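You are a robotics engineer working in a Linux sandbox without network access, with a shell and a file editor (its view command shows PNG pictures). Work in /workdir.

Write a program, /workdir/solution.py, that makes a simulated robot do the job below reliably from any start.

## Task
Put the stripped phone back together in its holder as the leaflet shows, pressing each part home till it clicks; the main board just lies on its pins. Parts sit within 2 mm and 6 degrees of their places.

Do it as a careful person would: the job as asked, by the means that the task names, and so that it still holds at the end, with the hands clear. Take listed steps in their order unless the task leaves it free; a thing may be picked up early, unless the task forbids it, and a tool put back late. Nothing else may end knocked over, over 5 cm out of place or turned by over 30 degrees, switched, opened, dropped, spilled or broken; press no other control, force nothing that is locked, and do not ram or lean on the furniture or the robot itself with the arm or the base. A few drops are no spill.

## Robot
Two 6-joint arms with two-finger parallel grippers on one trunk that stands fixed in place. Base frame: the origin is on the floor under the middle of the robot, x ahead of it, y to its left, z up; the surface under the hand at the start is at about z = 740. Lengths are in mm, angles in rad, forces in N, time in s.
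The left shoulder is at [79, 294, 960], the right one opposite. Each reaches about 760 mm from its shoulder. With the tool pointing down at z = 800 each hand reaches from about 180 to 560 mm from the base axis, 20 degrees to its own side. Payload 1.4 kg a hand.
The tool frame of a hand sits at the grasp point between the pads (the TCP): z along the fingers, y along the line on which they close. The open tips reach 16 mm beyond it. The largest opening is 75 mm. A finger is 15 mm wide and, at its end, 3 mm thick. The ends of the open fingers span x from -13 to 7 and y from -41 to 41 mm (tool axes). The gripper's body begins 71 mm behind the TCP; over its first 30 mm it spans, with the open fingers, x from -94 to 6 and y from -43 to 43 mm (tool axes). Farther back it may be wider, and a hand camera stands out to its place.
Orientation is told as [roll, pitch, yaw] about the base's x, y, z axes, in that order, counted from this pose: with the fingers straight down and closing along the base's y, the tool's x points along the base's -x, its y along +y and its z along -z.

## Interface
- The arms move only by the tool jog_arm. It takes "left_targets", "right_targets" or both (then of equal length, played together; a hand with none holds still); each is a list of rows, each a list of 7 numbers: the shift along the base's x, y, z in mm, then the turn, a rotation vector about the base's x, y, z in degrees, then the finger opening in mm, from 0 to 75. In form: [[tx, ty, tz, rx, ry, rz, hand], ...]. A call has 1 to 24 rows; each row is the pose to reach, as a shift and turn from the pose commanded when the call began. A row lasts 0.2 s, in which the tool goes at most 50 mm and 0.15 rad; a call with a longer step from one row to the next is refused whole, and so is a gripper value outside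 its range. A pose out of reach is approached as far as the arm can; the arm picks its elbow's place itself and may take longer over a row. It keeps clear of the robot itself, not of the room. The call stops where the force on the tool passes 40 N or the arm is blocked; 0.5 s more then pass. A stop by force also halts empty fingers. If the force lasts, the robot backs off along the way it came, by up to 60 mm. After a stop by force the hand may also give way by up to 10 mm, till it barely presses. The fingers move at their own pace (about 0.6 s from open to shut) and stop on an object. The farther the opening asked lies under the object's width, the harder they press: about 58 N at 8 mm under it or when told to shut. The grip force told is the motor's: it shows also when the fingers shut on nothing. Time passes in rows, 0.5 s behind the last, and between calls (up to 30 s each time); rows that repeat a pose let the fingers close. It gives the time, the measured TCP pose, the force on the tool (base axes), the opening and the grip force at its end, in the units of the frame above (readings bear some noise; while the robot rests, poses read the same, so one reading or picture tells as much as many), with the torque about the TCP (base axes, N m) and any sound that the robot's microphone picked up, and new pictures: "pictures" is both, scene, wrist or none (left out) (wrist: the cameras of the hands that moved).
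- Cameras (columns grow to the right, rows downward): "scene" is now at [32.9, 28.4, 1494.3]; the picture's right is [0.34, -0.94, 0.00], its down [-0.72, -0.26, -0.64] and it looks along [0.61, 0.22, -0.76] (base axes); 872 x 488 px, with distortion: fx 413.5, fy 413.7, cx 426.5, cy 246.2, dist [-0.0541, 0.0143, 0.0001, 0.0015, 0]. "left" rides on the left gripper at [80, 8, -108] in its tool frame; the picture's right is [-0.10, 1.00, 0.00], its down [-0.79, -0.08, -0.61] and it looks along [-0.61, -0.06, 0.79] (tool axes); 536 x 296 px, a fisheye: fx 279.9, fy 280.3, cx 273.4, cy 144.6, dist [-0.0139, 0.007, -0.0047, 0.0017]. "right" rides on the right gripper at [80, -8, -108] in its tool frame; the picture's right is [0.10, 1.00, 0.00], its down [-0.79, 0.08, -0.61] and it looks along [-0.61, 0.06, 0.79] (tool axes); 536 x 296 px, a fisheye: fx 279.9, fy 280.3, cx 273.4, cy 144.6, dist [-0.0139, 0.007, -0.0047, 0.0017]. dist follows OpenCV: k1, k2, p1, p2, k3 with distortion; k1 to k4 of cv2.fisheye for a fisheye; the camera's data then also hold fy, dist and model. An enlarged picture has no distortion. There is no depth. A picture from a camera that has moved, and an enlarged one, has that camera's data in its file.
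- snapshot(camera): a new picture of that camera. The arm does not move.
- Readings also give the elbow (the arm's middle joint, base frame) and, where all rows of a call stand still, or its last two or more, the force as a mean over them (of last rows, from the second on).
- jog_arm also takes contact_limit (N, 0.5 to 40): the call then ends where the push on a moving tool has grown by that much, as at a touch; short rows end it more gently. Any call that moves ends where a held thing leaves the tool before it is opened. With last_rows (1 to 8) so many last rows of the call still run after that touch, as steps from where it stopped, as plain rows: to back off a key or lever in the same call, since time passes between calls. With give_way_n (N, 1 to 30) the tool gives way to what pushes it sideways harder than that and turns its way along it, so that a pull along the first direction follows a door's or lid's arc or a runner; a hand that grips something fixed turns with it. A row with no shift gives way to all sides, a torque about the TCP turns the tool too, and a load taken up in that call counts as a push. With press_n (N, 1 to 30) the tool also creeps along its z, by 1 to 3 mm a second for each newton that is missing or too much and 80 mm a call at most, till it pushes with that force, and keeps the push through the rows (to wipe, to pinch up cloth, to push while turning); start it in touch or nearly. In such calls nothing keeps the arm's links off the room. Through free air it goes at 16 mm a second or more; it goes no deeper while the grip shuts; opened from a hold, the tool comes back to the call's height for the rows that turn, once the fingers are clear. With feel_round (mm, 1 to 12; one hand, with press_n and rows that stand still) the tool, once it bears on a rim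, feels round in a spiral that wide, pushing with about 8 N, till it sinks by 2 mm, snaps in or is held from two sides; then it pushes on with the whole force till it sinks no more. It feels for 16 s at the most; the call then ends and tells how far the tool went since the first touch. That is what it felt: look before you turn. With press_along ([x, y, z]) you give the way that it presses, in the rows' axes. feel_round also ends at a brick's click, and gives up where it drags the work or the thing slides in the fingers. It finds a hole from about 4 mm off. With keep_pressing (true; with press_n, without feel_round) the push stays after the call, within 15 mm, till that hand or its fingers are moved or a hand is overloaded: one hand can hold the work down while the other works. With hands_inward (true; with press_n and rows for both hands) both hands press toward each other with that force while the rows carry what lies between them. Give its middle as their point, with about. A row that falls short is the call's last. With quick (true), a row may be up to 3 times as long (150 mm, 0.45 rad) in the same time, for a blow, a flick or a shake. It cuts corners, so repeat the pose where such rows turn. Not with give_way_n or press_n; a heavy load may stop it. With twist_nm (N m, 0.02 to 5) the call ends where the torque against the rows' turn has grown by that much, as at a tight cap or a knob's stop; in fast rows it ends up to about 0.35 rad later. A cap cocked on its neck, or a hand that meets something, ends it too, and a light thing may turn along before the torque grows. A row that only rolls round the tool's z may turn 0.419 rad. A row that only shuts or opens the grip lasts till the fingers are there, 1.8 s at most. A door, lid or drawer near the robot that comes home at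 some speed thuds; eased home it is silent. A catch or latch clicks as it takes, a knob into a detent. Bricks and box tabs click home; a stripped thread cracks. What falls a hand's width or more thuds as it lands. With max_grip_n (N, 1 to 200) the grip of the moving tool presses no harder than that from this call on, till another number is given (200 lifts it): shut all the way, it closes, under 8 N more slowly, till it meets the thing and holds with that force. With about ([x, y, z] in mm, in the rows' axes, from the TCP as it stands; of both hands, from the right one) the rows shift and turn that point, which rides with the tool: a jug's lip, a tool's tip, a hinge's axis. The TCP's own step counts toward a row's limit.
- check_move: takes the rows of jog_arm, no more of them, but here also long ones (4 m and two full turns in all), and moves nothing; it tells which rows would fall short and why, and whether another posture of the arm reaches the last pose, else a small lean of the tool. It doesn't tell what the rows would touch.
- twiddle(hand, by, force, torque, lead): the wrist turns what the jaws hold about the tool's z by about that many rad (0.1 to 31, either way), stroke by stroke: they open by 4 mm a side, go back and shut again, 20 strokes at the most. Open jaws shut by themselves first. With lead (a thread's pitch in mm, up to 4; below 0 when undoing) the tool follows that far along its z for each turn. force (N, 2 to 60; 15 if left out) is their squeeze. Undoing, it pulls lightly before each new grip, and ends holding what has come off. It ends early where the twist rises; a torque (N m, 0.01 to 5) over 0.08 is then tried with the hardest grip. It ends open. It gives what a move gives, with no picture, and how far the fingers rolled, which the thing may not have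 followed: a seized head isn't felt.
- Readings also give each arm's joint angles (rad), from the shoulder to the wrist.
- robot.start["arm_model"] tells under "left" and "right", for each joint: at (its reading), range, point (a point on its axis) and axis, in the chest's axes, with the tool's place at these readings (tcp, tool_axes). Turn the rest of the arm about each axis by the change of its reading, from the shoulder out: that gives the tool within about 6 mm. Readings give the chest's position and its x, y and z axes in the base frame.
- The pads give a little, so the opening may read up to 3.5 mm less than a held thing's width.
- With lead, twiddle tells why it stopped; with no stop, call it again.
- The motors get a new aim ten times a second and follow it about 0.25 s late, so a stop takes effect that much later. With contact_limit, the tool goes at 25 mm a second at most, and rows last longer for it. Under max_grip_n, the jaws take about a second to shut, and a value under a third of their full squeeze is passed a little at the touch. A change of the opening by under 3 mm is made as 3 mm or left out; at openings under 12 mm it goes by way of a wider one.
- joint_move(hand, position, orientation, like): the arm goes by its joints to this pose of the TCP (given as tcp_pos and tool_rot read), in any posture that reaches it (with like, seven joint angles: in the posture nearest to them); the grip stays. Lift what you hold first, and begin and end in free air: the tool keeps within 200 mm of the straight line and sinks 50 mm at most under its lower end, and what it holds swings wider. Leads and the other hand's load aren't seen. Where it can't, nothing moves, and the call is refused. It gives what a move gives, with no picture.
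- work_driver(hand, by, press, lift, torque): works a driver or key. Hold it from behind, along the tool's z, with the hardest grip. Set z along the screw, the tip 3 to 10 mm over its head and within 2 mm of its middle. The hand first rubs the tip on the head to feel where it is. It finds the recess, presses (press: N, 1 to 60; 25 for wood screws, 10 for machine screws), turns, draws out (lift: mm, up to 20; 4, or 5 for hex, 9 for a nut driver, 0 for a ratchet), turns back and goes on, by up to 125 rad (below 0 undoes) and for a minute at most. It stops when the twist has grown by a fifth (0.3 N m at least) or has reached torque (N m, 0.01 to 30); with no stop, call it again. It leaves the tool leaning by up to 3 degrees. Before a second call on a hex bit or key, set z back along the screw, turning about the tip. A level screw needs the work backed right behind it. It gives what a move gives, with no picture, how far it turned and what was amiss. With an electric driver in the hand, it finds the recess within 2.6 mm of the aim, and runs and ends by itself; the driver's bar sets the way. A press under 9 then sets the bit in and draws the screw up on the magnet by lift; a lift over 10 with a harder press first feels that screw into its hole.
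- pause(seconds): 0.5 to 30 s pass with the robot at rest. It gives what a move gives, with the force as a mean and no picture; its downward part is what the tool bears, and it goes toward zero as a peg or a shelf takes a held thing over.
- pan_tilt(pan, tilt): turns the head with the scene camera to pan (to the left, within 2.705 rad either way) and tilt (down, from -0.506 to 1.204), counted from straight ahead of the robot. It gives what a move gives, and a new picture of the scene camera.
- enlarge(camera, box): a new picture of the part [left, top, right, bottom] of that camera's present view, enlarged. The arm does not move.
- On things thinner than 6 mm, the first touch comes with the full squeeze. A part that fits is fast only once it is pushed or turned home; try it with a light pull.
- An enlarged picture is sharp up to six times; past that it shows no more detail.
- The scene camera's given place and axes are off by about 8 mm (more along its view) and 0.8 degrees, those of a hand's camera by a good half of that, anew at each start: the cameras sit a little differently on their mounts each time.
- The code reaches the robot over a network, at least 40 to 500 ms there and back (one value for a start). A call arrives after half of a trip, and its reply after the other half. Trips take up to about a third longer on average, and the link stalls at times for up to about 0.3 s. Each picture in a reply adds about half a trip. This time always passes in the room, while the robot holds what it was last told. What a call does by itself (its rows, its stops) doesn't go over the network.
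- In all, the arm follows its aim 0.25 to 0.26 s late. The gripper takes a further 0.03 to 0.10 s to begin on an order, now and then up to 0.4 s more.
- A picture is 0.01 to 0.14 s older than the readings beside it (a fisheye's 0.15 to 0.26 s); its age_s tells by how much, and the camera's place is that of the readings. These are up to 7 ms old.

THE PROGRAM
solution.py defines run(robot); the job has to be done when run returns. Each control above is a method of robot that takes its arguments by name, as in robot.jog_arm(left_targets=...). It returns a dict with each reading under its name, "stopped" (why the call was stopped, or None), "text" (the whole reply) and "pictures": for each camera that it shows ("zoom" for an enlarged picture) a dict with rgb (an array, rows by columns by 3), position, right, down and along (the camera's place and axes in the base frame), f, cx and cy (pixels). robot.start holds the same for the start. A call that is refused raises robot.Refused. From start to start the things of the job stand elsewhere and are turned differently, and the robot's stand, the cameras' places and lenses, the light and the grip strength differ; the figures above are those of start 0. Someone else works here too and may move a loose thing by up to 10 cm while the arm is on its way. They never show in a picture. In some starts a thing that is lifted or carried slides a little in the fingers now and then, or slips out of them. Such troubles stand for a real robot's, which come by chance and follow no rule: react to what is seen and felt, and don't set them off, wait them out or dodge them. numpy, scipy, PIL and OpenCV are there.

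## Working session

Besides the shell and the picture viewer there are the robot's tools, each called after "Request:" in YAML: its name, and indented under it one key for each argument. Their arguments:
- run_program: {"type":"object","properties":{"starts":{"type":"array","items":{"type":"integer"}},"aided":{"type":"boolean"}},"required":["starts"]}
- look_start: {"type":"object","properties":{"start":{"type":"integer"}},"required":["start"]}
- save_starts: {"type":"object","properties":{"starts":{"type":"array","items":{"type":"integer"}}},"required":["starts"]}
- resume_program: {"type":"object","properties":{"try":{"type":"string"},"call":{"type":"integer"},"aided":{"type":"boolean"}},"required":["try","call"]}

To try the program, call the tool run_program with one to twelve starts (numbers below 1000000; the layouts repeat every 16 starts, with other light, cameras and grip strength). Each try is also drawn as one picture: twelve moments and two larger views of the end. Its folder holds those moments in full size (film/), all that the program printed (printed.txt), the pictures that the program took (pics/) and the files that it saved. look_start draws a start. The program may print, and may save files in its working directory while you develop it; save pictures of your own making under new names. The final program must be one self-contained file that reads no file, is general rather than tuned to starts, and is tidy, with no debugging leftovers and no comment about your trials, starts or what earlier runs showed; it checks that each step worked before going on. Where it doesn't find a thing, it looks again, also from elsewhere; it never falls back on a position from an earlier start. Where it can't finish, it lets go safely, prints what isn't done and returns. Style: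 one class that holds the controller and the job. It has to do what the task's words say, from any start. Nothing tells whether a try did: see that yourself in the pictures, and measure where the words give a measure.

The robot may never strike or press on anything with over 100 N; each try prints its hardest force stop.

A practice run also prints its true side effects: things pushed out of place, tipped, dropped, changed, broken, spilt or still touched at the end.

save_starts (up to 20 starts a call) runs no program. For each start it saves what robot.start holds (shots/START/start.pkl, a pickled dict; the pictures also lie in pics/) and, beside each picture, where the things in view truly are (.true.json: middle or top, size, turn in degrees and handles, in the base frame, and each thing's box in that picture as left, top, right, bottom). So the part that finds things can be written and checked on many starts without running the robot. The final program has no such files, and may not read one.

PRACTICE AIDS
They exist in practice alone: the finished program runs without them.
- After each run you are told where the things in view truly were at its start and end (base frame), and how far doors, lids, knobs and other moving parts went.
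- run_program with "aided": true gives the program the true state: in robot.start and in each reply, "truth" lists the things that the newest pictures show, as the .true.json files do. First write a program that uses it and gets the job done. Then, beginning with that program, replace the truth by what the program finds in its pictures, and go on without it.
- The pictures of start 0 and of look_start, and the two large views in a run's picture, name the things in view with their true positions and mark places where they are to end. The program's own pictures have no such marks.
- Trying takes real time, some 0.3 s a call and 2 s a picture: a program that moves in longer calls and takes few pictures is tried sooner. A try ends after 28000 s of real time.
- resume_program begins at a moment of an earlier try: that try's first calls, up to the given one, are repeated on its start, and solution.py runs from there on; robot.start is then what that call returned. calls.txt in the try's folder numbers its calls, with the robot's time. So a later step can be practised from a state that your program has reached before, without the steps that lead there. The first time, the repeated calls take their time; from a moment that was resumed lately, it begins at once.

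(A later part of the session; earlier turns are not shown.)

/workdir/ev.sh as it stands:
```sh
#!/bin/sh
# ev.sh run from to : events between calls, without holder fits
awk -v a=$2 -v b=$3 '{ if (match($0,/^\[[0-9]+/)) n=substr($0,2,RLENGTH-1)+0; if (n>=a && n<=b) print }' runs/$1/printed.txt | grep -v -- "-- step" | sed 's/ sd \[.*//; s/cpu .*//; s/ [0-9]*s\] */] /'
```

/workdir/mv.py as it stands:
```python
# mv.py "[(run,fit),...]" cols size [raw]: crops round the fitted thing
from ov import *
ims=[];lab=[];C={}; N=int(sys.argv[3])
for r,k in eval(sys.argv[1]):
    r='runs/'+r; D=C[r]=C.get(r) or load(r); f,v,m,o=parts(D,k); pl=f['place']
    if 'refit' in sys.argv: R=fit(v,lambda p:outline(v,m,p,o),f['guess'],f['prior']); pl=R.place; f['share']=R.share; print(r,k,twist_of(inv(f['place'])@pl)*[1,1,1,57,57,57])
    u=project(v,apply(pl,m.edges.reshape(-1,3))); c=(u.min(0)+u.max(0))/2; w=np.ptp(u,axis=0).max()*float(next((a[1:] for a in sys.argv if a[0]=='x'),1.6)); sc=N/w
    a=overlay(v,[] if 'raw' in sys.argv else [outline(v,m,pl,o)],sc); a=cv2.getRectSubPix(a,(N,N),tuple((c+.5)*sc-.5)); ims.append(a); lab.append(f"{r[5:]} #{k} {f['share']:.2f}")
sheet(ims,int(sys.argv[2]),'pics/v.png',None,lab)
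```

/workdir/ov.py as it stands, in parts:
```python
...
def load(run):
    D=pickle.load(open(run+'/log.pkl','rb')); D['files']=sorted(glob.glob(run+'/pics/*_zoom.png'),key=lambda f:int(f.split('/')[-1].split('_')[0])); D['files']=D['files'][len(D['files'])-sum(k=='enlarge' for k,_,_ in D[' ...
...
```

View /workdir/runs/024_start17/pics/004_zoom.png

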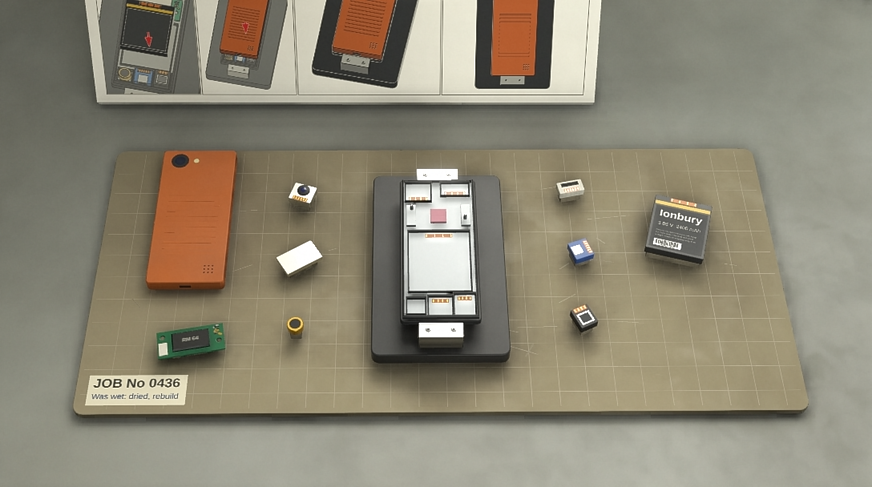

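View /workdir/runs/024_start24/pics/004_zoom.png

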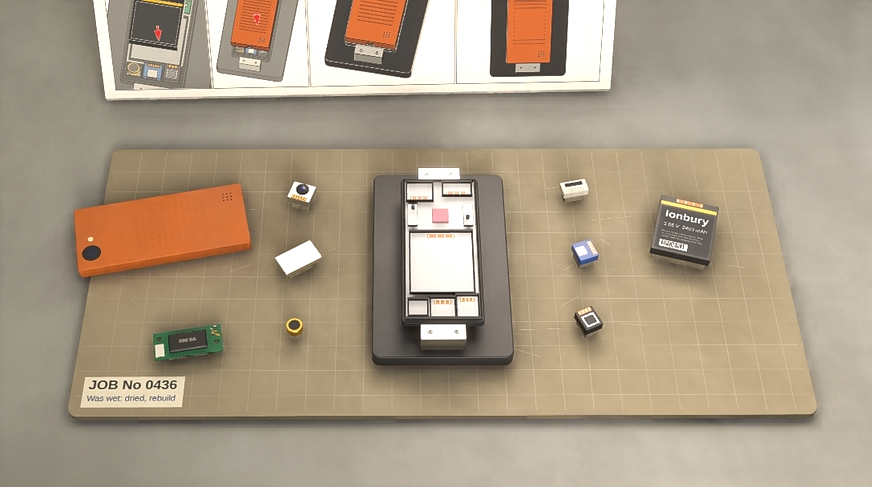

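```bash
cd /workdir && cat ov.py; cat view.py; ls runs; cat t6.py; cat runs/024_start17/pics/004_zoom.json
```

```text
from vt import *
MODELS={'holder':HOLDER.model,'finger':FINGER,'palm':PALM,**{n:p.model for n,p in PARTS.items()}}
def load(run):
    D=pickle.load(open(run+'/log.pkl','rb')); D['files']=sorted(glob.glob(run+'/pics/*_zoom.png'),key=lambda f:int(f.split('/')[-1].split('_')[0])); D['files']=D['files'][len(D['files'])-sum(k=='enlarge' for k,_,_ in D['log']):]; return D
def parts(D,k):
    f=D['fits'][k]; v=view_of(loadpic(D['files'][f['n']])); return f,v,MODELS[f['name'] or 'holder'],[(MODELS[a],b) for a,b in f['others']]
if __name__=='__main__':
    D=load(sys.argv[1]); ims=[];lab=[]; sc=float(sys.argv[4]) if len(sys.argv)>4 else 1
    for k in eval(sys.argv[2]):
        if isinstance(k,str): ims.append(overlay(view_of(loadpic(D['files'][int(k)])),[],sc)); lab.append('pic '+k); continue
        f,v,m,o=parts(D,k); ims.append(overlay(v,[outline(v,m,f['place'],o)],sc)); lab.append(f"#{k} pic{f['n']} {f['share']:.2f}")
    sheet(ims,int(sys.argv[3]),'pics/v.png',None,lab)
import pickle,sys,numpy as np,cv2
def sheet(ims,cols,out,size=None,labels=None):
    ims=[np.ascontiguousarray(i) for i in ims]
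    if size: ims=[cv2.resize(i,(size,int(size*i.shape[0]/i.shape[1])),interpolation=cv2.INTER_AREA) for i in ims]
    H=max(i.shape[0] for i in ims); W=max(i.shape[1] for i in ims)
    rows=-(-len(ims)//cols); S=np.zeros((H*rows,W*cols,3),np.uint8)
    for k,i in enumerate(ims):
        y,x=k//cols*H,k%cols*W; S[y:y+i.shape[0],x:x+i.shape[1]]=i
        if labels: cv2.putText(S,str(labels[k]),(x+4,y+16),0,0.55,(255,0,255),2)
    cv2.imwrite(out,S[...,::-1])
if __name__=='__main__':
    L=pickle.load(open(sys.argv[1]+'/log.pkl','rb')); idx=eval(sys.argv[2])
    sheet([L[i]['pic']['rgb'] for i in idx],int(sys.argv[3]),'pics/v.png',int(sys.argv[4]) if len(sys.argv)>4 else None,[f"{i} {L[i]['tag']}" for i in idx])
002_start0
003_start14
004_start0
005_start0
006_start0
006_start3
007_start0
007_start3
009_start0
009_start1
009_start2
009_start3
009_start4
010_start0
011_start0
012_start0
013_start0
014_start0
015_start0
016_start0
017_start0
018_start0
019_start0
020_start0
021_start1
022_start0
022_start13
022_start14
022_start15
022_start2
022_start3
022_start4
022_start8
023_start0
024_start16
024_start17
024_start20
024_start24
024_start26
024_start29
024_start30
024_start31
import pickle,sys,time,numpy as np
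exec(open('p1.py').read()+open('p2.py').read()+open('p3.py').read()+open('p4.py').read())
np.set_printoptions(precision=2,suppress=True,linewidth=200)
for s in sys.argv[1:]:
    D=pickle.load(open(f'runs/{s}/log.pkl','rb'))
    k=min(c for c in D['cks'] if all(a.calibrated for a in pickle.loads(D['cks'][c])['arms']))
    j=PhoneAssembly.__new__(PhoneAssembly); j.__dict__.update(pickle.loads(D['cks'][k])); print(s)
    for a in j.arms:
        if hasattr(a,'range'): a.low=a.range[:,0]+[0.12, 0.12, 0.35, 0.12, 0.12, 0.12]; a.high=a.range[:,1]-0.12
    for name in PARTS:
        t=time.process_time(); g=j.make_plan(name); a=j.angles_for(g.arm,g.goal@g.tool); b=j.angles_for(g.arm,g.start@g.tool)
        print('  %-14s'%name,g.arm.name[0],round(np.degrees(g.turn)),round(np.degrees(g.lean)),'tot %.2f room %.2f %.2f'%(g.total,leeway(g.arm,a),leeway(g.arm,b)),a[2:],'clear',[float(round(j.clearance(apply(g.goal@pose(z=PARTS[name].mouth/2)@g.tool,hand_points(g.width+s)),name),1)) for s in (0,3.5)],'relay' if g.goal is not PARTS[name].seat else '','%.1fs'%(time.process_time()-t))
        j.places[name]=PARTS[name].seat
{"position": [31.5, -0.0, 1486.3], "right": [-0.0003, -1.0, 0.0], "down": [-0.8246, 0.0002, -0.5658], "along": [0.5658, -0.0002, -0.8246], "f": 1169.1, "cx": 414.6, "cy": 256.9, "age_s": 0.032}
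```

```bash
cd /workdir && ./ev.sh 024_start31 123 300 | cut -c1-190
```

```text
[123] HEARD snap
[123] force [-4.9, 3.32, 17.81] [-2, 138, 43, 78, -40, 3]
[125] PLAN charging port right 0 10 0.25 from [107.7 9.3 -22.5 0.0 -0.0 -67.5] to [0.0 -52.0 0.0 0.0 0.0 0.0] 
[130] fit#25 charging port 0.94 176 [2.0 1.3 -1.4 0.1 -0.1 -2.5]
[130] lined 0 [-6.5 1.5 18.2 -0.0 1.8 2.7]
[135] lined 5 [-0.8 0.9 -0.2 -4.1 1.6 -0.1]
[140] gripped [(22.0, 0.1), (22.0, 0.0)] [-7.8 2.8 22.2 -3.8 3.8 0.2]
With the charging port: the fingers did not take it squarely.
[140] PLAN charging port right 0 10 0.25 from [109.0 8.6 -22.6 0.0 -0.0 -69.8] to [0.0 -52.0 0.0 0.0 0.0 0.0] 
[143] fit#26 charging port 0.09 176 [2.0 -0.3 -0.1 -0.0 -0.0 6.3]
[144] fit#27 charging port 0.56 114 [-4.9 5.5 -7.3 -6.0 34.6 13.0]
[144] fit#28 charging port 0.23 109 [3.3 -9.1 -10.2 -11.7 3.1 -1.8]
[144] fit#29 charging port 0.17 105 [-0.5 0.6 -1.1 2.0 -17.9 7.8]
With the charging port: it is not where it was.
[147] fit#30 H 0.83 371 [1.4 -8.2 7.6 0.4 -0.6 0.5]
[147] FOUND charging port [113.1 -2.3 -26.0 0.0 0.0 -75.0] (true [530.0, -138.0, 753.0] -160.00 43 [746.0, 761.0])
[147] PLAN charging port right 90 6 0.16 from [113.1 -2.3 -26.0 0.0 0.0 -75.0] to [0.0 -52.0 0.0 0.0 0.0 0.0] 
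[150] fit#31 charging port 0.77 118 [-3.8 0.5 -2.8 -0.1 7.7 -2.6]
[154] lined 4 [2.8 1.7 3.6 -4.9 0.2 -1.4]
[158] lined 4 [-1.3 -0.8 0.2 -5.1 0.9 -0.5]
[160] gripped [(14.7, 4.5), (14.3, 19.5)] [-1.1 -0.9 0.1 -5.1 0.8 -0.5]
[163] fit#32 H 0.76 423 [0.1 -1.0 1.0 -0.2 -0.2 0.0]
[163] fit#33 charging port 0.73 135 [0.1 0.1 -0.1 0.9 2.4 0.9]
[163] seen [1.1 3.6 11.0 2.1 7.7 -0.1] (true [482.0, -28.0, 793.0] -89.00 39 [786.0, 801.0])
[167] lined 4 [-1.5 2.5 7.0 3.4 6.6 -0.6]
[168] fit#34 H 0.88 440 [-0.6 -0.2 0.6 -0.0 -0.0 0.0]
[168] fit#35 charging port WIDE 0.95 154 [-0.2 0.6 1.9 4.7 29.3 -1.5]
[171] fit#36 charging port WIDE 0.89 156 [-0.1 0.1 2.2 0.7 30.3 -0.6]
[171] seen [-1.4 4.6 18.5 4.9 37.4 -0.2] (true [482.0, -25.0, 799.0] -88.00 38 [791.0, 806.0])
[179] lined 8 [-1.3 0.7 4.3 6.8 21.4 5.8]
With the charging port: the hand does not line up.
[182] fit#37 H 0.78 443 [1.4 0.6 1.1 -0.2 0.1 -0.1]
[182] fit#38 charging port 0.87 153 [-0.1 0.1 0.1 0.7 0.5 -0.0]
[182] seen [-3.6 -0.8 12.1 2.7 38.2 0.4] (true [477.0, -24.0, 792.0] -89.00 38 [785.0, 800.0])
[194] lined 12 [0.0 -0.3 4.8 7.1 20.1 6.8]
With the charging port: the hand does not line up.
[199] lined 4 [-0.6 -0.3 5.5 0.4 0.7 0.8]
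[200] down [2.7 -0.5 -0.0 0.4 -0.1 0.9] [-7.0, -2.6, 8.1]
[203] PLAN charging port right 90 6 0.16 from [113.2 -2.4 -28.8 0.0 0.0 -67.8] to [0.0 -52.0 0.0 0.0 0.0 0.0] 
[206] fit#39 charging port 0.74 187 [0.1 -1.3 1.1 -0.4 -0.3 -0.5]
[206] lined 0 [1.4 5.2 14.0 2.2 -0.7 0.5]
[210] lined 4 [0.3 -0.2 0.4 1.5 -0.5 0.1]
[212] gripped [(14.5, 6.7), (14.1, 20.1)] [0.4 -0.1 0.5 1.5 -0.5 0.1]
[215] fit#40 H 0.82 417 [-1.3 -0.7 0.9 0.2 -0.1 0.2]
[215] fit#41 charging port 0.72 107 [0.4 0.0 1.0 -0.0 2.4 0.5]
[215] seen [3.3 2.3 6.7 -0.1 0.7 -0.5] (true [480.0, -29.0, 787.0] -90.00 36 [780.0, 794.0])
[220] lined 5 [-0.8 1.7 4.4 -0.4 2.2 -0.7]
[221] fit#42 H 0.79 451 [1.1 0.4 0.2 -0.0 0.0 0.0]
[221] fit#43 charging port 0.72 105 [0.4 0.0 0.5 0.1 -0.0 0.0]
[221] seen [-1.4 1.3 7.3 -0.3 2.2 -0.7] (true [479.0, -24.0, 787.0] -91.00 38 [780.0, 794.0])
[229] lined 8 [-0.6 0.5 3.6 -0.1 2.8 1.0]
[230] down [-0.2 -0.2 1.9 -0.7 2.4 1.1] [-8.6, -5.8, 8.3]
[232] fit#44 H 0.80 465 [1.1 0.3 0.4 0.1 -0.0 -0.1]
[232] fit#45 charging port WIDE 0.86 118 [-2.5 0.3 -0.6 3.0 37.9 -1.0]
[235] fit#46 charging port 0.72 108 [0.1 0.0 0.2 0.2 0.4 -0.1]
[235] seen [-2.5 1.4 10.6 0.1 3.3 1.1] (true [479.0, -23.0, 790.0] -89.00 38 [783.0, 797.0])
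[236] fit#47 H 0.82 533 [-0.3 0.2 0.0 -0.0 0.0 -0.0]
[236] fit#48 charging port 0.66 117 [0.1 0.0 0.0 0.0 -0.6 -0.1]
[236] seen [-2.1 1.2 10.5 0.2 2.7 1.0] (true [479.0, -23.0, 790.0] -89.00 38 [783.0, 797.0])
[250] lined 14 [-1.0 0.6 4.5 0.4 2.2 -0.2]
[251] down [0.2 -0.2 2.2 0.0 2.0 -0.2] [-2.1, -1.8, 10.5]
[253] fit#49 H 0.75 429 [1.3 0.7 0.2 0.0 0.0 -0.1]
[253] fit#50 charging port WIDE 0.94 113 [-2.7 0.4 -0.7 4.2 37.2 -1.4]
[256] fit#51 charging port 0.74 108 [-0.0 -0.0 0.1 0.3 -0.1 0.0]
[256] seen [-1.9 1.8 12.6 1.5 2.5 -0.2] (true [480.0, -23.0, 792.0] -89.00 38 [785.0, 799.0])
[257] fit#52 H 0.80 461 [-0.2 -0.1 0.1 -0.1 -0.0 -0.0]
[257] fit#53 charging port 0.75 106 [0.0 0.0 0.1 0.1 0.5 -0.1]
[257] seen [-1.7 1.8 12.5 1.6 3.0 -0.2] (true [480.0, -23.0, 792.0] -89.00 38 [785.0, 799.0])
[260] lined 3 [-0.4 0.4 2.2 1.2 2.8 0.8]
[261] down [-0.3 -0.6 2.3 0.8 2.5 0.8] [-6.6, -5.0, 9.2]
[263] fit#54 H 0.78 441 [0.0 -0.4 0.1 0.2 -0.0 -0.0]
[263] fit#55 charging port WIDE 0.83 134 [-2.0 0.8 -0.8 6.7 33.2 -2.3]
[266] fit#56 charging port 0.72 110 [0.2 -0.0 0.3 -0.4 -0.3 -0.2]
[266] seen [-0.8 1.5 12.0 1.4 2.9 0.7] (true [479.0, -24.0, 791.0] -88.00 38 [783.0, 798.0])
[268] fit#57 H 0.81 428 [-0.1 0.2 0.6 -0.0 0.0 0.1]
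[268] fit#58 charging port 0.69 105 [0.1 0.0 0.0 0.1 -0.4 0.0]
[268] seen [0.7 -1.0 8.6 1.0 2.3 0.7] (true [477.0, -26.0, 788.0] -88.00 37 [781.0, 795.0])
[274] lined 6 [-0.6 1.6 4.8 1.8 2.6 -0.7]
[275] down [0.2 1.6 4.7 1.3 1.9 -0.7] [-2.8, -1.5, 10.8]
[277] fit#59 H 0.78 425 [0.7 0.2 -0.4 -0.1 -0.1 -0.1]
[277] fit#60 charging port 0.71 105 [-0.1 0.0 -0.1 0.0 -0.2 0.0]
[277] seen [-0.6 1.8 7.3 1.6 1.9 -0.7] (true [480.0, -24.0, 787.0] -89.00 37 [779.0, 794.0])
With the charging port: it does not find its guides.
[280] fit#61 H 0.81 451 [0.1 0.2 0.4 0.0 0.0 -0.0]
[280] fit#62 charging port 0.72 105 [0.0 -0.0 0.1 0.2 0.1 -0.0]
[280] seen [-0.1 1.8 9.4 0.7 1.1 0.1] (true [480.0, -25.0, 789.0] -89.00 36 [782.0, 796.0])
[283] lined 3 [-1.6 2.1 7.1 0.5 1.6 1.2]
[284] fit#63 H 0.76 490 [-0.0 0.2 0.3 -0.0 0.0 -0.0]
[284] fit#64 charging port 0.71 105 [0.0 0.0 0.0 0.4 -0.1 -0.1]
[284] seen [-1.6 1.9 9.3 0.9 1.5 1.1] (true [480.0, -23.0, 789.0] -88.00 37 [781.0, 796.0])
[284] lined 0 [-1.6 1.9 6.8 0.9 1.5 1.1]
[285] down [0.6 -1.1 1.8 0.0 0.7 1.2] [-8.7, -5.3, 9.2]
[287] fit#65 H 0.75 469 [0.1 -0.2 -0.4 0.1 0.0 -0.0]
[287] fit#66 charging port WIDE 0.84 115 [-2.5 0.3 -0.9 2.6 35.6 -0.9]
[290] fit#67 charging port 0.73 109 [0.1 0.0 0.2 -0.2 -0.1 0.0]
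[290] seen [-2.1 1.8 13.1 0.8 1.1 1.4] (true [480.0, -23.0, 792.0] -88.00 36 [785.0, 799.0])
[291] fit#68 H 0.77 523 [-0.7 -0.1 0.1 -0.0 -0.1 0.1]
[291] fit#69 charging port 0.71 103 [-0.0 0.0 -0.1 0.1 0.0 -0.0]
[291] seen [-1.4 1.9 12.8 0.9 1.2 1.3] (true [480.0, -23.0, 792.0] -88.00 36 [785.0, 799.0])
```

```bash
cd /workdir && cat lg.py; python3 lg.py 024_start31 125 141 right | cut -c1-220; python3 - <<'E'
import pickle
D=pickle.load(open('runs/024_start31/log.pkl','rb'))
for i in range(124,146):
    k,kw,r=D['log'][i]
    t=[x for x in r.get('truth') or [] if 'port' in x['name']]
    if t: print(i+1,k,t[0]['centre'],t[0]['yaw'],t[0].get('tilt'))
E
python3 mv.py "[('024_start31',25),('024_start31',26),('024_start31',31),('024_start31',33),('024_start31',35),('024_start31',39),('024_start31',43),('024_start31',45)]" 4 330 x3
```

```text
import pickle,sys,numpy as np
np.set_printoptions(precision=1,suppress=True,linewidth=220)
D=pickle.load(open('runs/'+sys.argv[1]+'/log.pkl','rb')); a,b=int(sys.argv[2]),int(sys.argv[3]); h=sys.argv[4]
c0=min(D['cks'])
for i in range(a,b+1):
    k,kw,r=D['log'][i-1-c0]
    if k!='jog_arm': print(i,k,kw); continue
    t=kw.get(h+'_targets')
    print(i,round(r['time'],1),'rows',len(t) if t else None,np.array(t[-1]) if t else '',{x:y for x,y in kw.items() if 'targets' not in x},'pos',np.array(r[h+'_tcp_pos']),'rot',np.degrees(r[h+'_tool_rot']),'F',r[h+'_contact_force'],'open',r[h+'_opening'],r[h+'_gripper_force'],r.get('heard') or '',r.get('stopped') or '', 'real %.1f'%D['real'][i-1-c0])
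125 182.7 rows None  {} pos [ 299.5 -385.8  973.1] rot [-1.1 -2.6 -0.2] F [-0.8, 1.2, 0.0] open 12.5 0.1   real 2.1
126 188.7 rows None  {} pos [ 299.5 -385.8  973. ] rot [-1.1 -2.5 -0.2] F [-1.4, 0.8, 0.7] open 12.5 0.0   real 5.1
127 189.8 rows None  {} pos [ 299.5 -385.8  973. ] rot [-1.1 -2.5 -0.2] F [-0.1, 1.0, -0.3] open 12.5 0.1   real 2.5
128 194.4 rows 20 [ 248.9  262.6 -178.1   -0.8   -9.6  -65.3   30. ] {} pos [ 545.6 -127.   793.1] rot [  3.2 -10.2 -65.6] F [2.3, 1.2, 0.0] open 29.7 0.1   real 4.4
129 195.2 rows 1 [-1.3 -2.4 -0.9 -0.1  0.4  0.2 30. ] {} pos [ 545.6 -128.   792.8] rot [  3.2 -10.2 -65.6] F [-3.1, -0.4, 0.6] open 29.7 0.0   real 1.1
130 enlarge {'camera': 'right', 'box': [222, 50, 312, 140]}
131 196.8 rows 4 [ -6.8  -2.  -18.5   0.2   0.8  -1.8  30. ] {} pos [ 535.6 -131.1  770.9] rot [  1.7  -9.9 -66.8] F [-0.2, -1.0, 0.2] open 29.7 0.1   real 2.5
132 197.8 rows 2 [-3.2 -2.1 -3.7 -0.6  0.7  0.4 30. ] {'quick': True} pos [ 537.4 -129.4  773. ] rot [  2.2  -9.6 -66.9] F [4.3, 1.4, -0.5] open 29.7 0.1   real 1.2
133 199.2 rows 4 [ 4.3  1.6  3.3  3.6  0.1 -1.  30. ] {} pos [ 538.  -129.1  774. ] rot [  2.6  -6.9 -67.7] F [3.7, 2.1, -1.2] open 29.7 0.0   real 1.7
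134 200.2 rows 2 [-1.9  0.4 -0.2 -0.4  0.2  0.3 30. ] {'quick': True} pos [ 540.7 -129.4  774.5] rot [  3.2  -6.2 -68.1] F [4.2, 0.1, 0.4] open 29.7 0.0   real 2.5
135 201.0 rows 1 [ 2.7 -0.3  0.5  0.9 -0.3 -0.3 30. ] {} pos [ 540.9 -130.2  774.6] rot [  3.2  -6.1 -68.2] F [0.4, 0.8, 0.5] open 29.7 0.2   real 1.0
136 204.0 rows 5 [ 0.  0.  0. -0. -0.  0.  0.] {'max_grip_n': 7} pos [ 533.  -132.7  774. ] rot [  1.3  -6.  -67.6] F [-0.8, -0.1, 0.6] open 7.3 8.4   real 4.9
137 205.2 rows 3 [ 0.  0.  0. -0. -0.  0.  0.] {'max_grip_n': 22} pos [ 533.2 -132.4  774.2] rot [  1.4  -6.  -67.6] F [4.4, 0.9, 2.6] open 5.9 43.0   real 2.6
138 206.4 rows 3 [ 0.  0.  0. -0. -0.  0. 22.] {} pos [ 539.1 -130.9  774.6] rot [  2.7  -6.1 -67.8] F [3.9, 1.5, 0.0] open 22.0 0.1   real 1.8
139 207.8 rows 4 [ 5.2  0.5 19.8  0.6 -1.7  0.2 22. ] {} pos [ 542.2 -130.2  783.6] rot [  3.8  -6.2 -67.9] F [0.9, -0.2, -0.7] open 22.0 0.1   real 2.6
140 209.1 rows 4 [ 2.5  0.5  8.4  0.3 -1.   0.  22. ] {} pos [ 547.4 -129.7  797.5] rot [  5.4  -6.4 -68.2] F [6.5, 1.7, 0.3] open 22.0 0.0   real 1.5
141 211.7 rows 7 [-2.6  2.  -9.4 -4.4  0.8 -0.5 30. ] {} pos [ 545.7 -128.4  794.4] rot [  3.5 -10.  -68.3] F [-1.4, -1.4, 0.6] open 29.9 0.1   real 2.8
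125 jog_arm [540.0, -133.0, 757.0] -160.0 0
126 jog_arm [540.0, -133.0, 757.0] -160.0 0
127 jog_arm [540.0, -133.0, 757.0] -160.0 0
128 jog_arm [540.0, -133.0, 757.0] -160.0 0
129 jog_arm [540.0, -133.0, 757.0] -160.0 0
130 enlarge [540.0, -133.0, 757.0] -160.0 0
131 jog_arm [530.0, -139.0, 753.0] -161.0 43
132 jog_arm [530.0, -139.0, 753.0] -161.0 43
133 jog_arm [530.0, -139.0, 753.0] -161.0 43
134 jog_arm [530.0, -139.0, 753.0] -161.0 43
135 jog_arm [530.0, -139.0, 753.0] -161.0 43
136 jog_arm [530.0, -139.0, 753.0] -161.0 43
137 jog_arm [530.0, -138.0, 753.0] -160.0 44
138 jog_arm [530.0, -138.0, 753.0] -161.0 43
139 jog_arm [530.0, -138.0, 753.0] -160.0 43
140 jog_arm [530.0, -138.0, 753.0] -160.0 43
141 jog_arm [530.0, -138.0, 753.0] -160.0 43
142 jog_arm [530.0, -138.0, 753.0] -160.0 43
143 enlarge [530.0, -138.0, 753.0] -160.0 43
144 enlarge [530.0, -138.0, 753.0] -160.0 43
145 jog_arm [530.0, -138.0, 753.0] -160.0 43
146 pan_tilt [530.0, -138.0, 753.0] -160.0 43
```

View /workdir/pics/v.png

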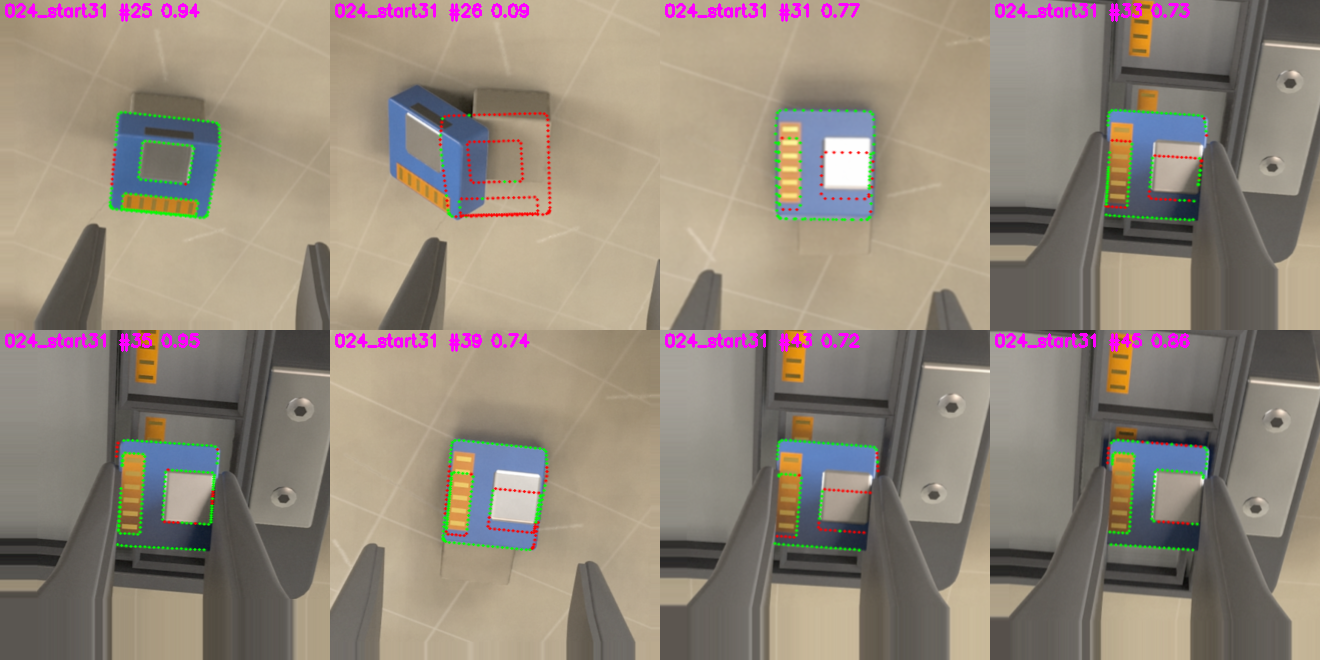

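```bash
cd /workdir && cat > jm.py <<'E'
# jm.py batch: true jumps of things that are far from both hands
import pickle,sys,glob,numpy as np
for r in sorted(glob.glob('runs/'+sys.argv[1]+'*')):
    try: D=pickle.load(open(r+'/log.pkl','rb'))
    except Exception: continue
    last={}; out=[]; prev=None
    for i,(k,kw,x) in enumerate(D['log']):
        for t in x.get('truth') or []:
            c=np.array(t['centre']); n=t['name']
            if n in last and (np.linalg.norm(c-last[n][0])>2.5 or abs((t['yaw']-last[n][1]+180)%360-180)>4):
                rs=[y for _,_,y in D['log'][last[n][2]:i+1] if 'left_tcp_pos' in y]
                d=min([np.linalg.norm(np.array(y[h+'_tcp_pos'])-last[n][0]) for y in rs for h in('left','right')] or [0])
                if d>45: out.append((i+1,n,last[n][0].tolist(),c.tolist(),t['yaw'],round(d)))
            last[n]=(c,t['yaw'],i)
    print(r,len(D['log']),out[:6])
E
python3 jm.py 024; python3 jm.py 022; ./ev.sh 024_start31 505 700 | grep -v " H 0" | cut -c1-170 | head -120
```

```text
runs/024_start16 494 []
runs/024_start17 195 []
runs/024_start20 429 []
runs/024_start24 180 []
runs/024_start26 1016 []
runs/024_start29 461 []
runs/024_start30 486 []
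runs/024_start31 904 [(351, 'charging port unit', [480.0, -24.0, 786.0], [527.0, -134.0, 760.0], -157.0, 119)]
runs/022_start0 389 [(227, 'vibration motor', [485.0, -8.0, 804.0], [479.0, 78.0, 779.0], -91.0, 89)]
runs/022_start13 1045 [(128, 'charging port unit', [479.0, -28.0, 795.0], [545.0, -127.0, 773.0], -159.0, 117), (393, 'charging port unit', [520.0, -135.0, 754.0], [527.0, -133.0, 753.0], -162.0, 402), (431, 'charging port unit', [487.0, -17.0, 800.0], [291.0, -385.0, 958.0], 180.0, 452), (434, 'charging port unit', [291.0, -385.0, 957.0], [480.0, -24.0, 791.0], -90.0, 447), (437, 'charging port unit', [477.0, -24.0, 797.0], [482.0, -18.0, 822.0], -90.0, 49), (565, 'charging port unit', [483.0, -23.0, 797.0], [495.0, -15.0, 816.0], -90.0, 56)]
runs/022_start14 589 []
runs/022_start15 1050 [(388, 'back cover', [564.0, 176.0, 751.0], [590.0, 192.0, 751.0], -90.0, 102)]
runs/022_start2 539 [(262, 'vibration motor', [482.0, -10.0, 794.0], [291.0, -388.0, 961.0], 166.0, 457), (265, 'vibration motor', [291.0, -388.0, 961.0], [480.0, -14.0, 794.0], -103.0, 445), (282, 'vibration motor', [480.0, -13.0, 786.0], [292.0, -388.0, 962.0], 166.0, 457), (285, 'vibration motor', [292.0, -388.0, 962.0], [481.0, -9.0, 795.0], -104.0, 445)]
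runs/022_start3 540 []
runs/022_start4 555 [(142, 'charging port unit', [480.0, -25.0, 789.0], [544.0, -127.0, 781.0], -160.0, 123), (348, 'main board', [561.0, -25.0, 787.0], [304.0, 386.0, 964.0], -173.0, 484), (351, 'main board', [304.0, 386.0, 963.0], [560.0, -23.0, 800.0], -90.0, 507), (354, 'main board', [558.0, -22.0, 797.0], [305.0, 385.0, 962.0], -173.0, 481), (357, 'main board', [305.0, 385.0, 962.0], [472.0, 157.0, 773.0], -79.0, 334), (435, 'main board', [559.0, -25.0, 783.0], [305.0, 384.0, 964.0], -174.0, 485)]
runs/022_start8 497 []
[505] HEARD snap
[505] force [0.9, -0.2, 17.76] [1, 117, 50, 11, 83, 5]
[507] PLAN loudspeaker right 90 2 0.07 from [104.6 -49.6 -22.5 0.0 0.0 22.5] to [17.5 -51.0 0.0 0.0 0.0 0.0] 
[511] fit#115 loudspeaker 0.89 185 [-0.7 -1.9 -0.5 0.0 -0.1 2.7]
[513] lined 2 [6.1 -1.9 15.6 0.4 -1.5 -1.9]
[519] lined 6 [2.0 -1.2 0.0 2.3 -0.5 -0.4]
[521] gripped [(16.5, 6.6), (16.1, 19.7)] [2.1 -1.5 -0.1 2.3 -0.5 -0.4]
[524] fit#117 loudspeaker 0.84 136 [0.0 -0.0 -0.2 -0.3 -1.1 0.2]
[524] seen [-3.5 4.9 17.5 1.1 -2.0 0.2] (true [484.0, -39.0, 798.0] -90.00 3 [794.0, 802.0])
[526] lined 2 [-1.6 2.7 8.2 0.3 -2.6 -0.7]
[527] fit#119 loudspeaker 0.87 137 [0.2 -0.0 0.2 -0.1 0.1 0.1]
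[527] seen [-1.8 2.4 10.9 0.2 -2.5 -0.6] (true [482.0, -41.0, 791.0] -91.00 3 [788.0, 795.0])
[532] lined 5 [-0.5 1.3 4.4 -0.2 -2.9 0.6]
[533] down [0.3 -0.4 -0.3 -0.7 -3.2 0.8] [-7.5, -6.1, 5.5]
[535] fit#121 loudspeaker 0.97 129 [0.6 0.0 0.7 0.1 -0.0 0.1]
[535] seen [0.9 0.5 2.6 -0.5 -3.6 1.1] (true [480.0, -43.0, 782.0] -89.00 4 [778.0, 785.0])
[538] fit#123 loudspeaker 0.97 135 [-0.0 -0.0 -0.1 -0.3 -0.5 -0.0]
[538] seen [-0.5 1.8 8.1 -0.3 -3.4 0.9] (true [481.0, -42.0, 788.0] -89.00 3 [784.0, 791.0])
[541] lined 3 [-0.8 1.8 5.5 -0.5 -3.0 1.1]
[542] down [1.0 0.0 0.4 -1.0 -3.7 1.1] [2.5, 1.1, 7.6]
[544] fit#125 loudspeaker 0.97 130 [0.4 0.1 0.5 0.2 0.0 -0.0]
[544] seen [1.5 0.5 3.4 -0.5 -3.6 1.5] (true [479.0, -43.0, 781.0] -89.00 4 [778.0, 785.0])
[546] fit#127 loudspeaker 0.99 137 [0.1 0.1 0.1 0.3 -0.1 -0.2]
[546] seen [-0.2 2.3 10.2 0.4 -3.2 1.0] (true [481.0, -41.0, 789.0] -89.00 3 [785.0, 793.0])
[557] lined 11 [-0.8 0.9 4.4 0.1 -2.6 0.9]
[558] down [0.9 -0.1 0.6 -0.3 -3.2 0.9] [-4.0, -3.1, 5.9]
[560] fit#129 loudspeaker 0.95 131 [0.3 0.0 0.5 0.4 0.6 -0.0]
[560] seen [1.8 0.5 3.9 0.4 -2.7 1.2] (true [479.0, -43.0, 781.0] -89.00 2 [778.0, 785.0])
[563] fit#131 loudspeaker 0.98 136 [-0.3 0.0 -0.3 0.1 0.0 -0.1]
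[563] seen [0.1 1.6 7.8 0.8 -2.4 0.8] (true [481.0, -42.0, 787.0] -89.00 2 [783.0, 790.0])
[572] lined 9 [-1.2 1.9 6.3 1.3 -2.1 -0.8]
[573] down [0.4 -0.7 0.9 0.5 -2.7 -0.7] [-6.7, -3.9, 6.7]
[575] fit#133 loudspeaker 0.98 130 [0.3 -0.0 0.4 0.1 0.0 0.0]
[575] seen [1.9 0.4 4.0 0.9 -2.9 -0.4] (true [479.0, -43.0, 781.0] -91.00 2 [778.0, 785.0])
With the loudspeaker: it does not find its guides.
[579] fit#135 loudspeaker 0.99 137 [-0.2 -0.0 -0.3 -0.1 -0.1 -0.1]
[579] seen [-1.7 4.3 18.3 1.6 -2.4 -0.8] (true [483.0, -40.0, 797.0] -91.00 2 [793.0, 801.0])
[584] lined 5 [-1.9 1.5 5.9 0.6 -2.3 -0.9]
[585] fit#137 loudspeaker 0.97 136 [-0.3 -0.0 -0.3 -0.0 0.1 -0.0]
[585] seen [-2.5 1.5 8.0 0.5 -2.1 -0.9] (true [481.0, -39.0, 787.0] -91.00 2 [784.0, 791.0])
[596] lined 11 [-0.4 1.1 3.2 0.9 -2.6 -0.4]
[597] down [1.1 -0.5 0.7 0.4 -3.0 -0.4] [-8.5, -6.4, 6.2]
[599] fit#139 loudspeaker 0.98 132 [0.4 0.0 0.5 0.2 0.1 -0.0]
[599] seen [1.4 0.3 3.3 0.5 -3.5 0.1] (true [479.0, -43.0, 781.0] -90.00 3 [778.0, 785.0])
[602] fit#141 loudspeaker 0.97 138 [-0.4 -0.1 -0.5 -0.3 -0.1 -0.1]
[602] seen [1.2 0.8 7.5 0.4 -3.3 -0.2] (true [479.0, -43.0, 786.0] -90.00 3 [782.0, 789.0])
[609] lined 7 [-1.2 1.5 5.6 0.7 -2.1 1.5]
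[610] down [0.1 -0.0 0.7 0.2 -2.9 1.6] [-7.1, -5.7, 5.8]
[612] fit#143 loudspeaker 0.91 127 [0.2 0.1 0.2 0.3 0.3 0.0]
[612] seen [0.9 0.5 3.0 0.6 -2.9 1.7] (true [479.0, -42.0, 781.0] -88.00 2 [778.0, 785.0])
[615] fit#145 loudspeaker 0.99 136 [-0.1 -0.1 -0.1 -0.5 -0.2 0.0]
[615] seen [-1.2 2.7 11.4 1.1 -2.2 1.6] (true [482.0, -41.0, 791.0] -88.00 2 [787.0, 794.0])
[617] lined 2 [-0.9 1.6 4.4 0.5 -2.2 1.7]
[618] down [0.3 -0.3 0.5 -0.2 -2.8 1.8] [-7.2, -4.4, 6.5]
[620] fit#147 loudspeaker 0.91 127 [0.1 0.1 0.2 0.2 0.3 -0.0]
[620] seen [1.3 0.6 3.5 0.3 -2.5 2.0] (true [480.0, -42.0, 781.0] -88.00 2 [778.0, 785.0])
[623] fit#149 loudspeaker 0.96 136 [0.3 0.0 -1.5 0.3 -0.7 -0.1]
[623] seen [-0.2 2.4 8.6 1.2 -2.4 1.6] (true [482.0, -41.0, 787.0] -88.00 2 [783.0, 791.0])
[626] lined 3 [-1.5 1.7 6.1 1.1 -2.3 1.4]
[627] down [0.6 -0.5 1.3 0.3 -3.0 1.5] [-7.6, -5.5, 5.7]
[629] fit#151 loudspeaker 0.92 131 [0.0 0.0 0.2 0.0 0.5 -0.0]
[629] seen [1.8 0.7 4.1 0.6 -3.0 1.6] (true [479.0, -43.0, 781.0] -88.00 2 [778.0, 785.0])
With the loudspeaker: it does not find its guides.
[633] lined 2 [-1.2 1.9 4.6 0.5 -0.2 0.7]
[634] down [-2.0 -0.1 -0.6 -0.1 -0.3 0.8] [-1.2, 0.0, 6.6]
[637] PLAN loudspeaker right 90 2 0.07 from [103.1 -51.5 -22.5 0.0 0.0 25.8] to [17.5 -51.0 0.0 0.0 0.0 0.0] 
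[640] fit#152 loudspeaker 0.84 198 [0.1 0.2 -0.8 0.0 -0.2 0.9]
[640] lined 0 [7.2 -0.6 17.7 -0.1 -2.2 -0.8]
[646] lined 6 [0.1 -1.6 0.2 2.0 -1.0 -0.4]
[648] gripped [(16.5, 7.7), (16.1, 20.0)] [0.3 -1.5 0.2 2.0 -1.0 -0.4]
[651] fit#154 loudspeaker 1.00 131 [-0.3 0.1 0.8 -0.4 -4.1 -0.7]
[651] seen [-2.3 3.5 15.1 0.6 -4.8 -0.5] (true [483.0, -40.0, 795.0] -91.00 5 [791.0, 799.0])
[653] lined 2 [-1.9 3.5 11.4 0.4 -4.8 0.3]
[654] fit#156 loudspeaker 1.00 132 [0.2 -0.0 0.3 0.0 -0.2 -0.2]
[654] seen [-2.1 3.6 14.0 0.5 -4.9 0.1] (true [483.0, -40.0, 793.0] -90.00 5 [790.0, 797.0])
[658] lined 4 [-1.1 1.1 3.9 -0.4 -5.1 0.4]
[659] down [1.1 -0.4 0.4 -0.9 -5.9 0.5] [-5.1, -3.5, 5.5]
[661] fit#158 loudspeaker 0.82 124 [-0.4 -0.0 -0.4 -0.1 0.4 0.2]
[661] seen [1.0 0.3 2.4 -0.8 -5.4 0.6] (true [480.0, -43.0, 782.0] -89.00 6 [777.0, 786.0])
[664] fit#160 loudspeaker 0.98 131 [0.2 -0.0 0.2 0.1 -0.2 -0.0]
[664] seen [-0.3 1.6 8.1 -0.2 -5.3 0.6] (true [481.0, -42.0, 788.0] -89.00 5 [784.0, 792.0])
[667] lined 3 [-0.7 1.3 4.5 -0.5 -5.0 1.3]
[668] down [1.2 0.2 0.2 -1.0 -5.6 1.4] [-4.0, -3.1, 5.6]
[670] fit#162 loudspeaker 0.83 122 [-0.3 -0.0 -0.3 0.0 0.4 0.2]
[670] seen [0.9 0.3 2.4 -0.7 -4.9 1.5] (true [480.0, -43.0, 782.0] -88.00 6 [777.0, 786.0])
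[673] fit#164 loudspeaker 1.00 130 [0.3 0.0 0.3 0.1 -0.3 -0.1]
[673] seen [-0.7 2.2 9.4 -0.0 -4.9 1.4] (true [481.0, -41.0, 789.0] -88.00 5 [785.0, 793.0])
[680] lined 7 [-1.5 1.7 5.1 0.3 -4.5 -1.2]
[681] down [0.8 -0.5 0.2 -0.2 -5.2 -1.0] [-2.0, -0.4, 5.4]
[683] fit#166 loudspeaker 0.84 129 [-0.1 -0.1 -0.0 -0.1 0.3 0.2]
[683] seen [0.5 0.3 2.1 -0.2 -5.1 -0.5] (true [480.0, -43.0, 781.0] -91.00 5 [778.0, 785.0])
[687] fit#168 loudspeaker 0.73 195 [0.8 -0.4 2.8 -1.7 -0.7 3.0]
[687] INSPECTED [1.3 -0.1 3.7 -1.7 -0.7 2.5] (1.62 4.07) (true [479.0, -43.0, 782.0] -89.00 0 [778.0, 785.0])
[693] lined 5 [-1.3 1.7 5.9 0.2 3.1 3.9]
[694] down [1.0 0.1 -1.2 -0.5 2.5 3.9] [-9.1, -5.8, 4.9]
[695] HEARD snap
[695] force [-5.02, -3.97, 16.29] [-1, 108, 52, -15, -44, 3]
[697] PLAN main board left 0 34 0.80 from [-180.2 -66.5 -22.5 0.0 0.0 7.5] to [0.0 28.0 2.4 0.0 0.0 0.0] 
```

```bash
cd /workdir && ./ev.sh 024_start26 458 700 | grep -v "fit#" | cut -c1-150 | head -70
```

```text
[458] HEARD snap
[458] force [-0.64, -1.28, 15.37] [-3, 107, 45, 5, -63, -1]
[460] PLAN loudspeaker right 90 -2 -0.02 from [104.6 -49.6 -22.5 -0.0 -0.0 22.5] to [17.5 -51.0 0.0 0.0 0.0 0.0] 
[466] lined 3 [6.5 -1.0 15.8 0.3 -1.3 -2.4]
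[470] lined 4 [-1.3 0.0 0.1 1.7 -0.5 0.3]
[472] gripped [(16.6, 6.5), (16.0, 19.8)] [-0.9 0.1 0.3 1.7 -0.6 0.1]
[475] seen [-2.4 5.3 16.7 0.6 -0.5 -0.2] (true [485.0, -40.0, 796.0] -90.00 0 [793.0, 799.0])
[481] lined 6 [-0.5 1.0 5.6 -0.5 -0.8 0.1]
[482] seen [-0.9 1.3 8.2 -0.5 -1.1 0.1] (true [481.0, -42.0, 788.0] -90.00 1 [784.0, 791.0])
[489] lined 7 [-1.2 1.4 5.8 -0.6 -1.1 0.9]
[490] down [0.9 -0.4 -0.0 -1.3 -1.7 0.8] [-4.6, -3.3, 5.5]
[492] seen [2.0 0.5 4.4 -1.0 -0.3 1.1] (true [480.0, -43.0, 782.0] -89.00 2 [778.0, 785.0])
[495] seen [3.1 0.5 6.2 -1.3 -1.3 1.2] (true [480.0, -43.0, 782.0] -89.00 2 [778.0, 785.0])
[519] lined 24 [-0.1 2.2 4.4 -1.4 0.5 0.2]
With the loudspeaker: the hand does not line up.
[522] seen [-3.1 7.6 20.5 0.2 -2.1 -0.2] (true [487.0, -38.0, 798.0] -90.00 1 [795.0, 802.0])
[529] lined 7 [-1.2 2.1 6.1 -1.4 -2.4 0.4]
[530] seen [-2.2 2.4 8.0 -0.2 -1.1 0.2] (true [482.0, -40.0, 786.0] -89.00 0 [783.0, 790.0])
[544] lined 14 [-1.4 1.7 4.4 -0.3 -1.4 1.1]
[545] down [1.6 -0.4 0.8 -0.9 -2.3 1.0] [-8.7, -7.6, 5.4]
[547] seen [1.6 0.6 4.6 -0.6 -1.5 1.1] (true [480.0, -43.0, 781.0] -89.00 2 [778.0, 785.0])
[550] seen [2.4 0.7 6.6 -0.7 -1.7 1.3] (true [480.0, -43.0, 782.0] -89.00 1 [779.0, 786.0])
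[561] lined 11 [-0.5 1.3 4.7 -0.6 -0.7 1.1]
[562] down [0.5 1.1 4.2 -0.9 -1.1 1.1] [-8.1, -4.8, 6.4]
[564] seen [-1.1 1.0 5.3 0.5 -1.1 0.5] (true [480.0, -41.0, 783.0] -89.00 1 [780.0, 787.0])
[566] seen [-1.3 1.0 4.9 0.9 -0.4 0.3] (true [480.0, -41.0, 783.0] -89.00 1 [780.0, 787.0])
[574] lined 8 [-1.3 1.2 4.6 1.4 -0.6 -0.6]
[575] down [1.1 0.1 0.6 1.0 -1.3 -0.5] [-2.3, -1.9, 6.2]
[577] seen [2.7 0.4 5.4 0.9 -0.8 -0.3] (true [479.0, -43.0, 781.0] -90.00 1 [778.0, 785.0])
[579] seen [3.3 0.5 6.5 0.8 -1.3 -0.2] (true [479.0, -43.0, 782.0] -90.00 1 [778.0, 785.0])
[603] lined 24 [2.1 0.7 3.9 -1.0 0.7 1.2]
With the loudspeaker: the hand does not line up.
[607] lined 3 [0.4 1.5 3.4 0.5 0.2 -1.1]
[608] down [1.1 0.7 0.1 0.2 0.2 -1.1] [-6.1, -2.5, 8.8]
[611] PLAN loudspeaker right 90 -2 -0.02 from [107.5 -48.2 -22.5 0.0 0.0 23.3] to [17.5 -51.0 0.0 0.0 0.0 0.0] 
[614] lined 0 [4.0 -0.1 13.0 0.3 -1.6 0.1]
[620] lined 6 [-1.1 -0.6 0.3 2.5 -0.2 0.2]
[622] gripped [(16.4, 8.1), (16.0, 20.5)] [-1.0 -0.7 0.3 2.5 -0.3 0.2]
[625] seen [-2.1 2.3 14.1 0.9 -1.7 -0.1] (true [482.0, -40.0, 793.0] -90.00 2 [790.0, 797.0])
[632] lined 7 [-1.6 2.4 4.8 0.8 -1.8 -0.8]
[633] seen [-2.2 2.0 7.7 0.8 -1.7 -0.7] (true [481.0, -40.0, 787.0] -90.00 2 [783.0, 790.0])
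[646] lined 13 [-0.5 1.9 5.2 1.1 -2.1 0.1]
[647] down [1.0 0.1 0.3 0.3 -2.8 0.2] [1.4, 0.5, 6.2]
[649] seen [2.2 0.7 4.9 -0.0 -2.0 0.4] (true [480.0, -43.0, 782.0] -90.00 3 [778.0, 785.0])
[651] seen [2.1 0.8 5.4 -0.1 -2.6 0.3] (true [480.0, -43.0, 782.0] -90.00 3 [778.0, 785.0])
[664] lined 13 [-0.8 1.4 4.5 -0.1 -1.2 0.7]
[665] down [0.1 0.9 3.7 -0.2 -1.6 0.6] [-9.6, -6.6, 5.8]
[667] seen [-1.0 1.2 5.1 0.4 -1.8 0.3] (true [480.0, -40.0, 783.0] -89.00 1 [780.0, 787.0])
[669] seen [-1.1 1.2 5.0 0.8 -1.6 0.2] (true [480.0, -40.0, 783.0] -89.00 1 [780.0, 787.0])
[677] lined 8 [-1.8 1.6 6.2 1.1 -1.4 -0.4]
[678] down [1.3 -0.7 0.7 0.6 -2.6 -0.4] [-4.6, -4.1, 5.6]
[680] seen [2.3 0.4 4.9 0.5 -1.0 0.2] (true [479.0, -43.0, 781.0] -90.00 2 [778.0, 785.0])
[682] seen [2.8 0.5 5.9 0.3 -1.3 0.1] (true [479.0, -43.0, 782.0] -90.00 2 [778.0, 785.0])
```

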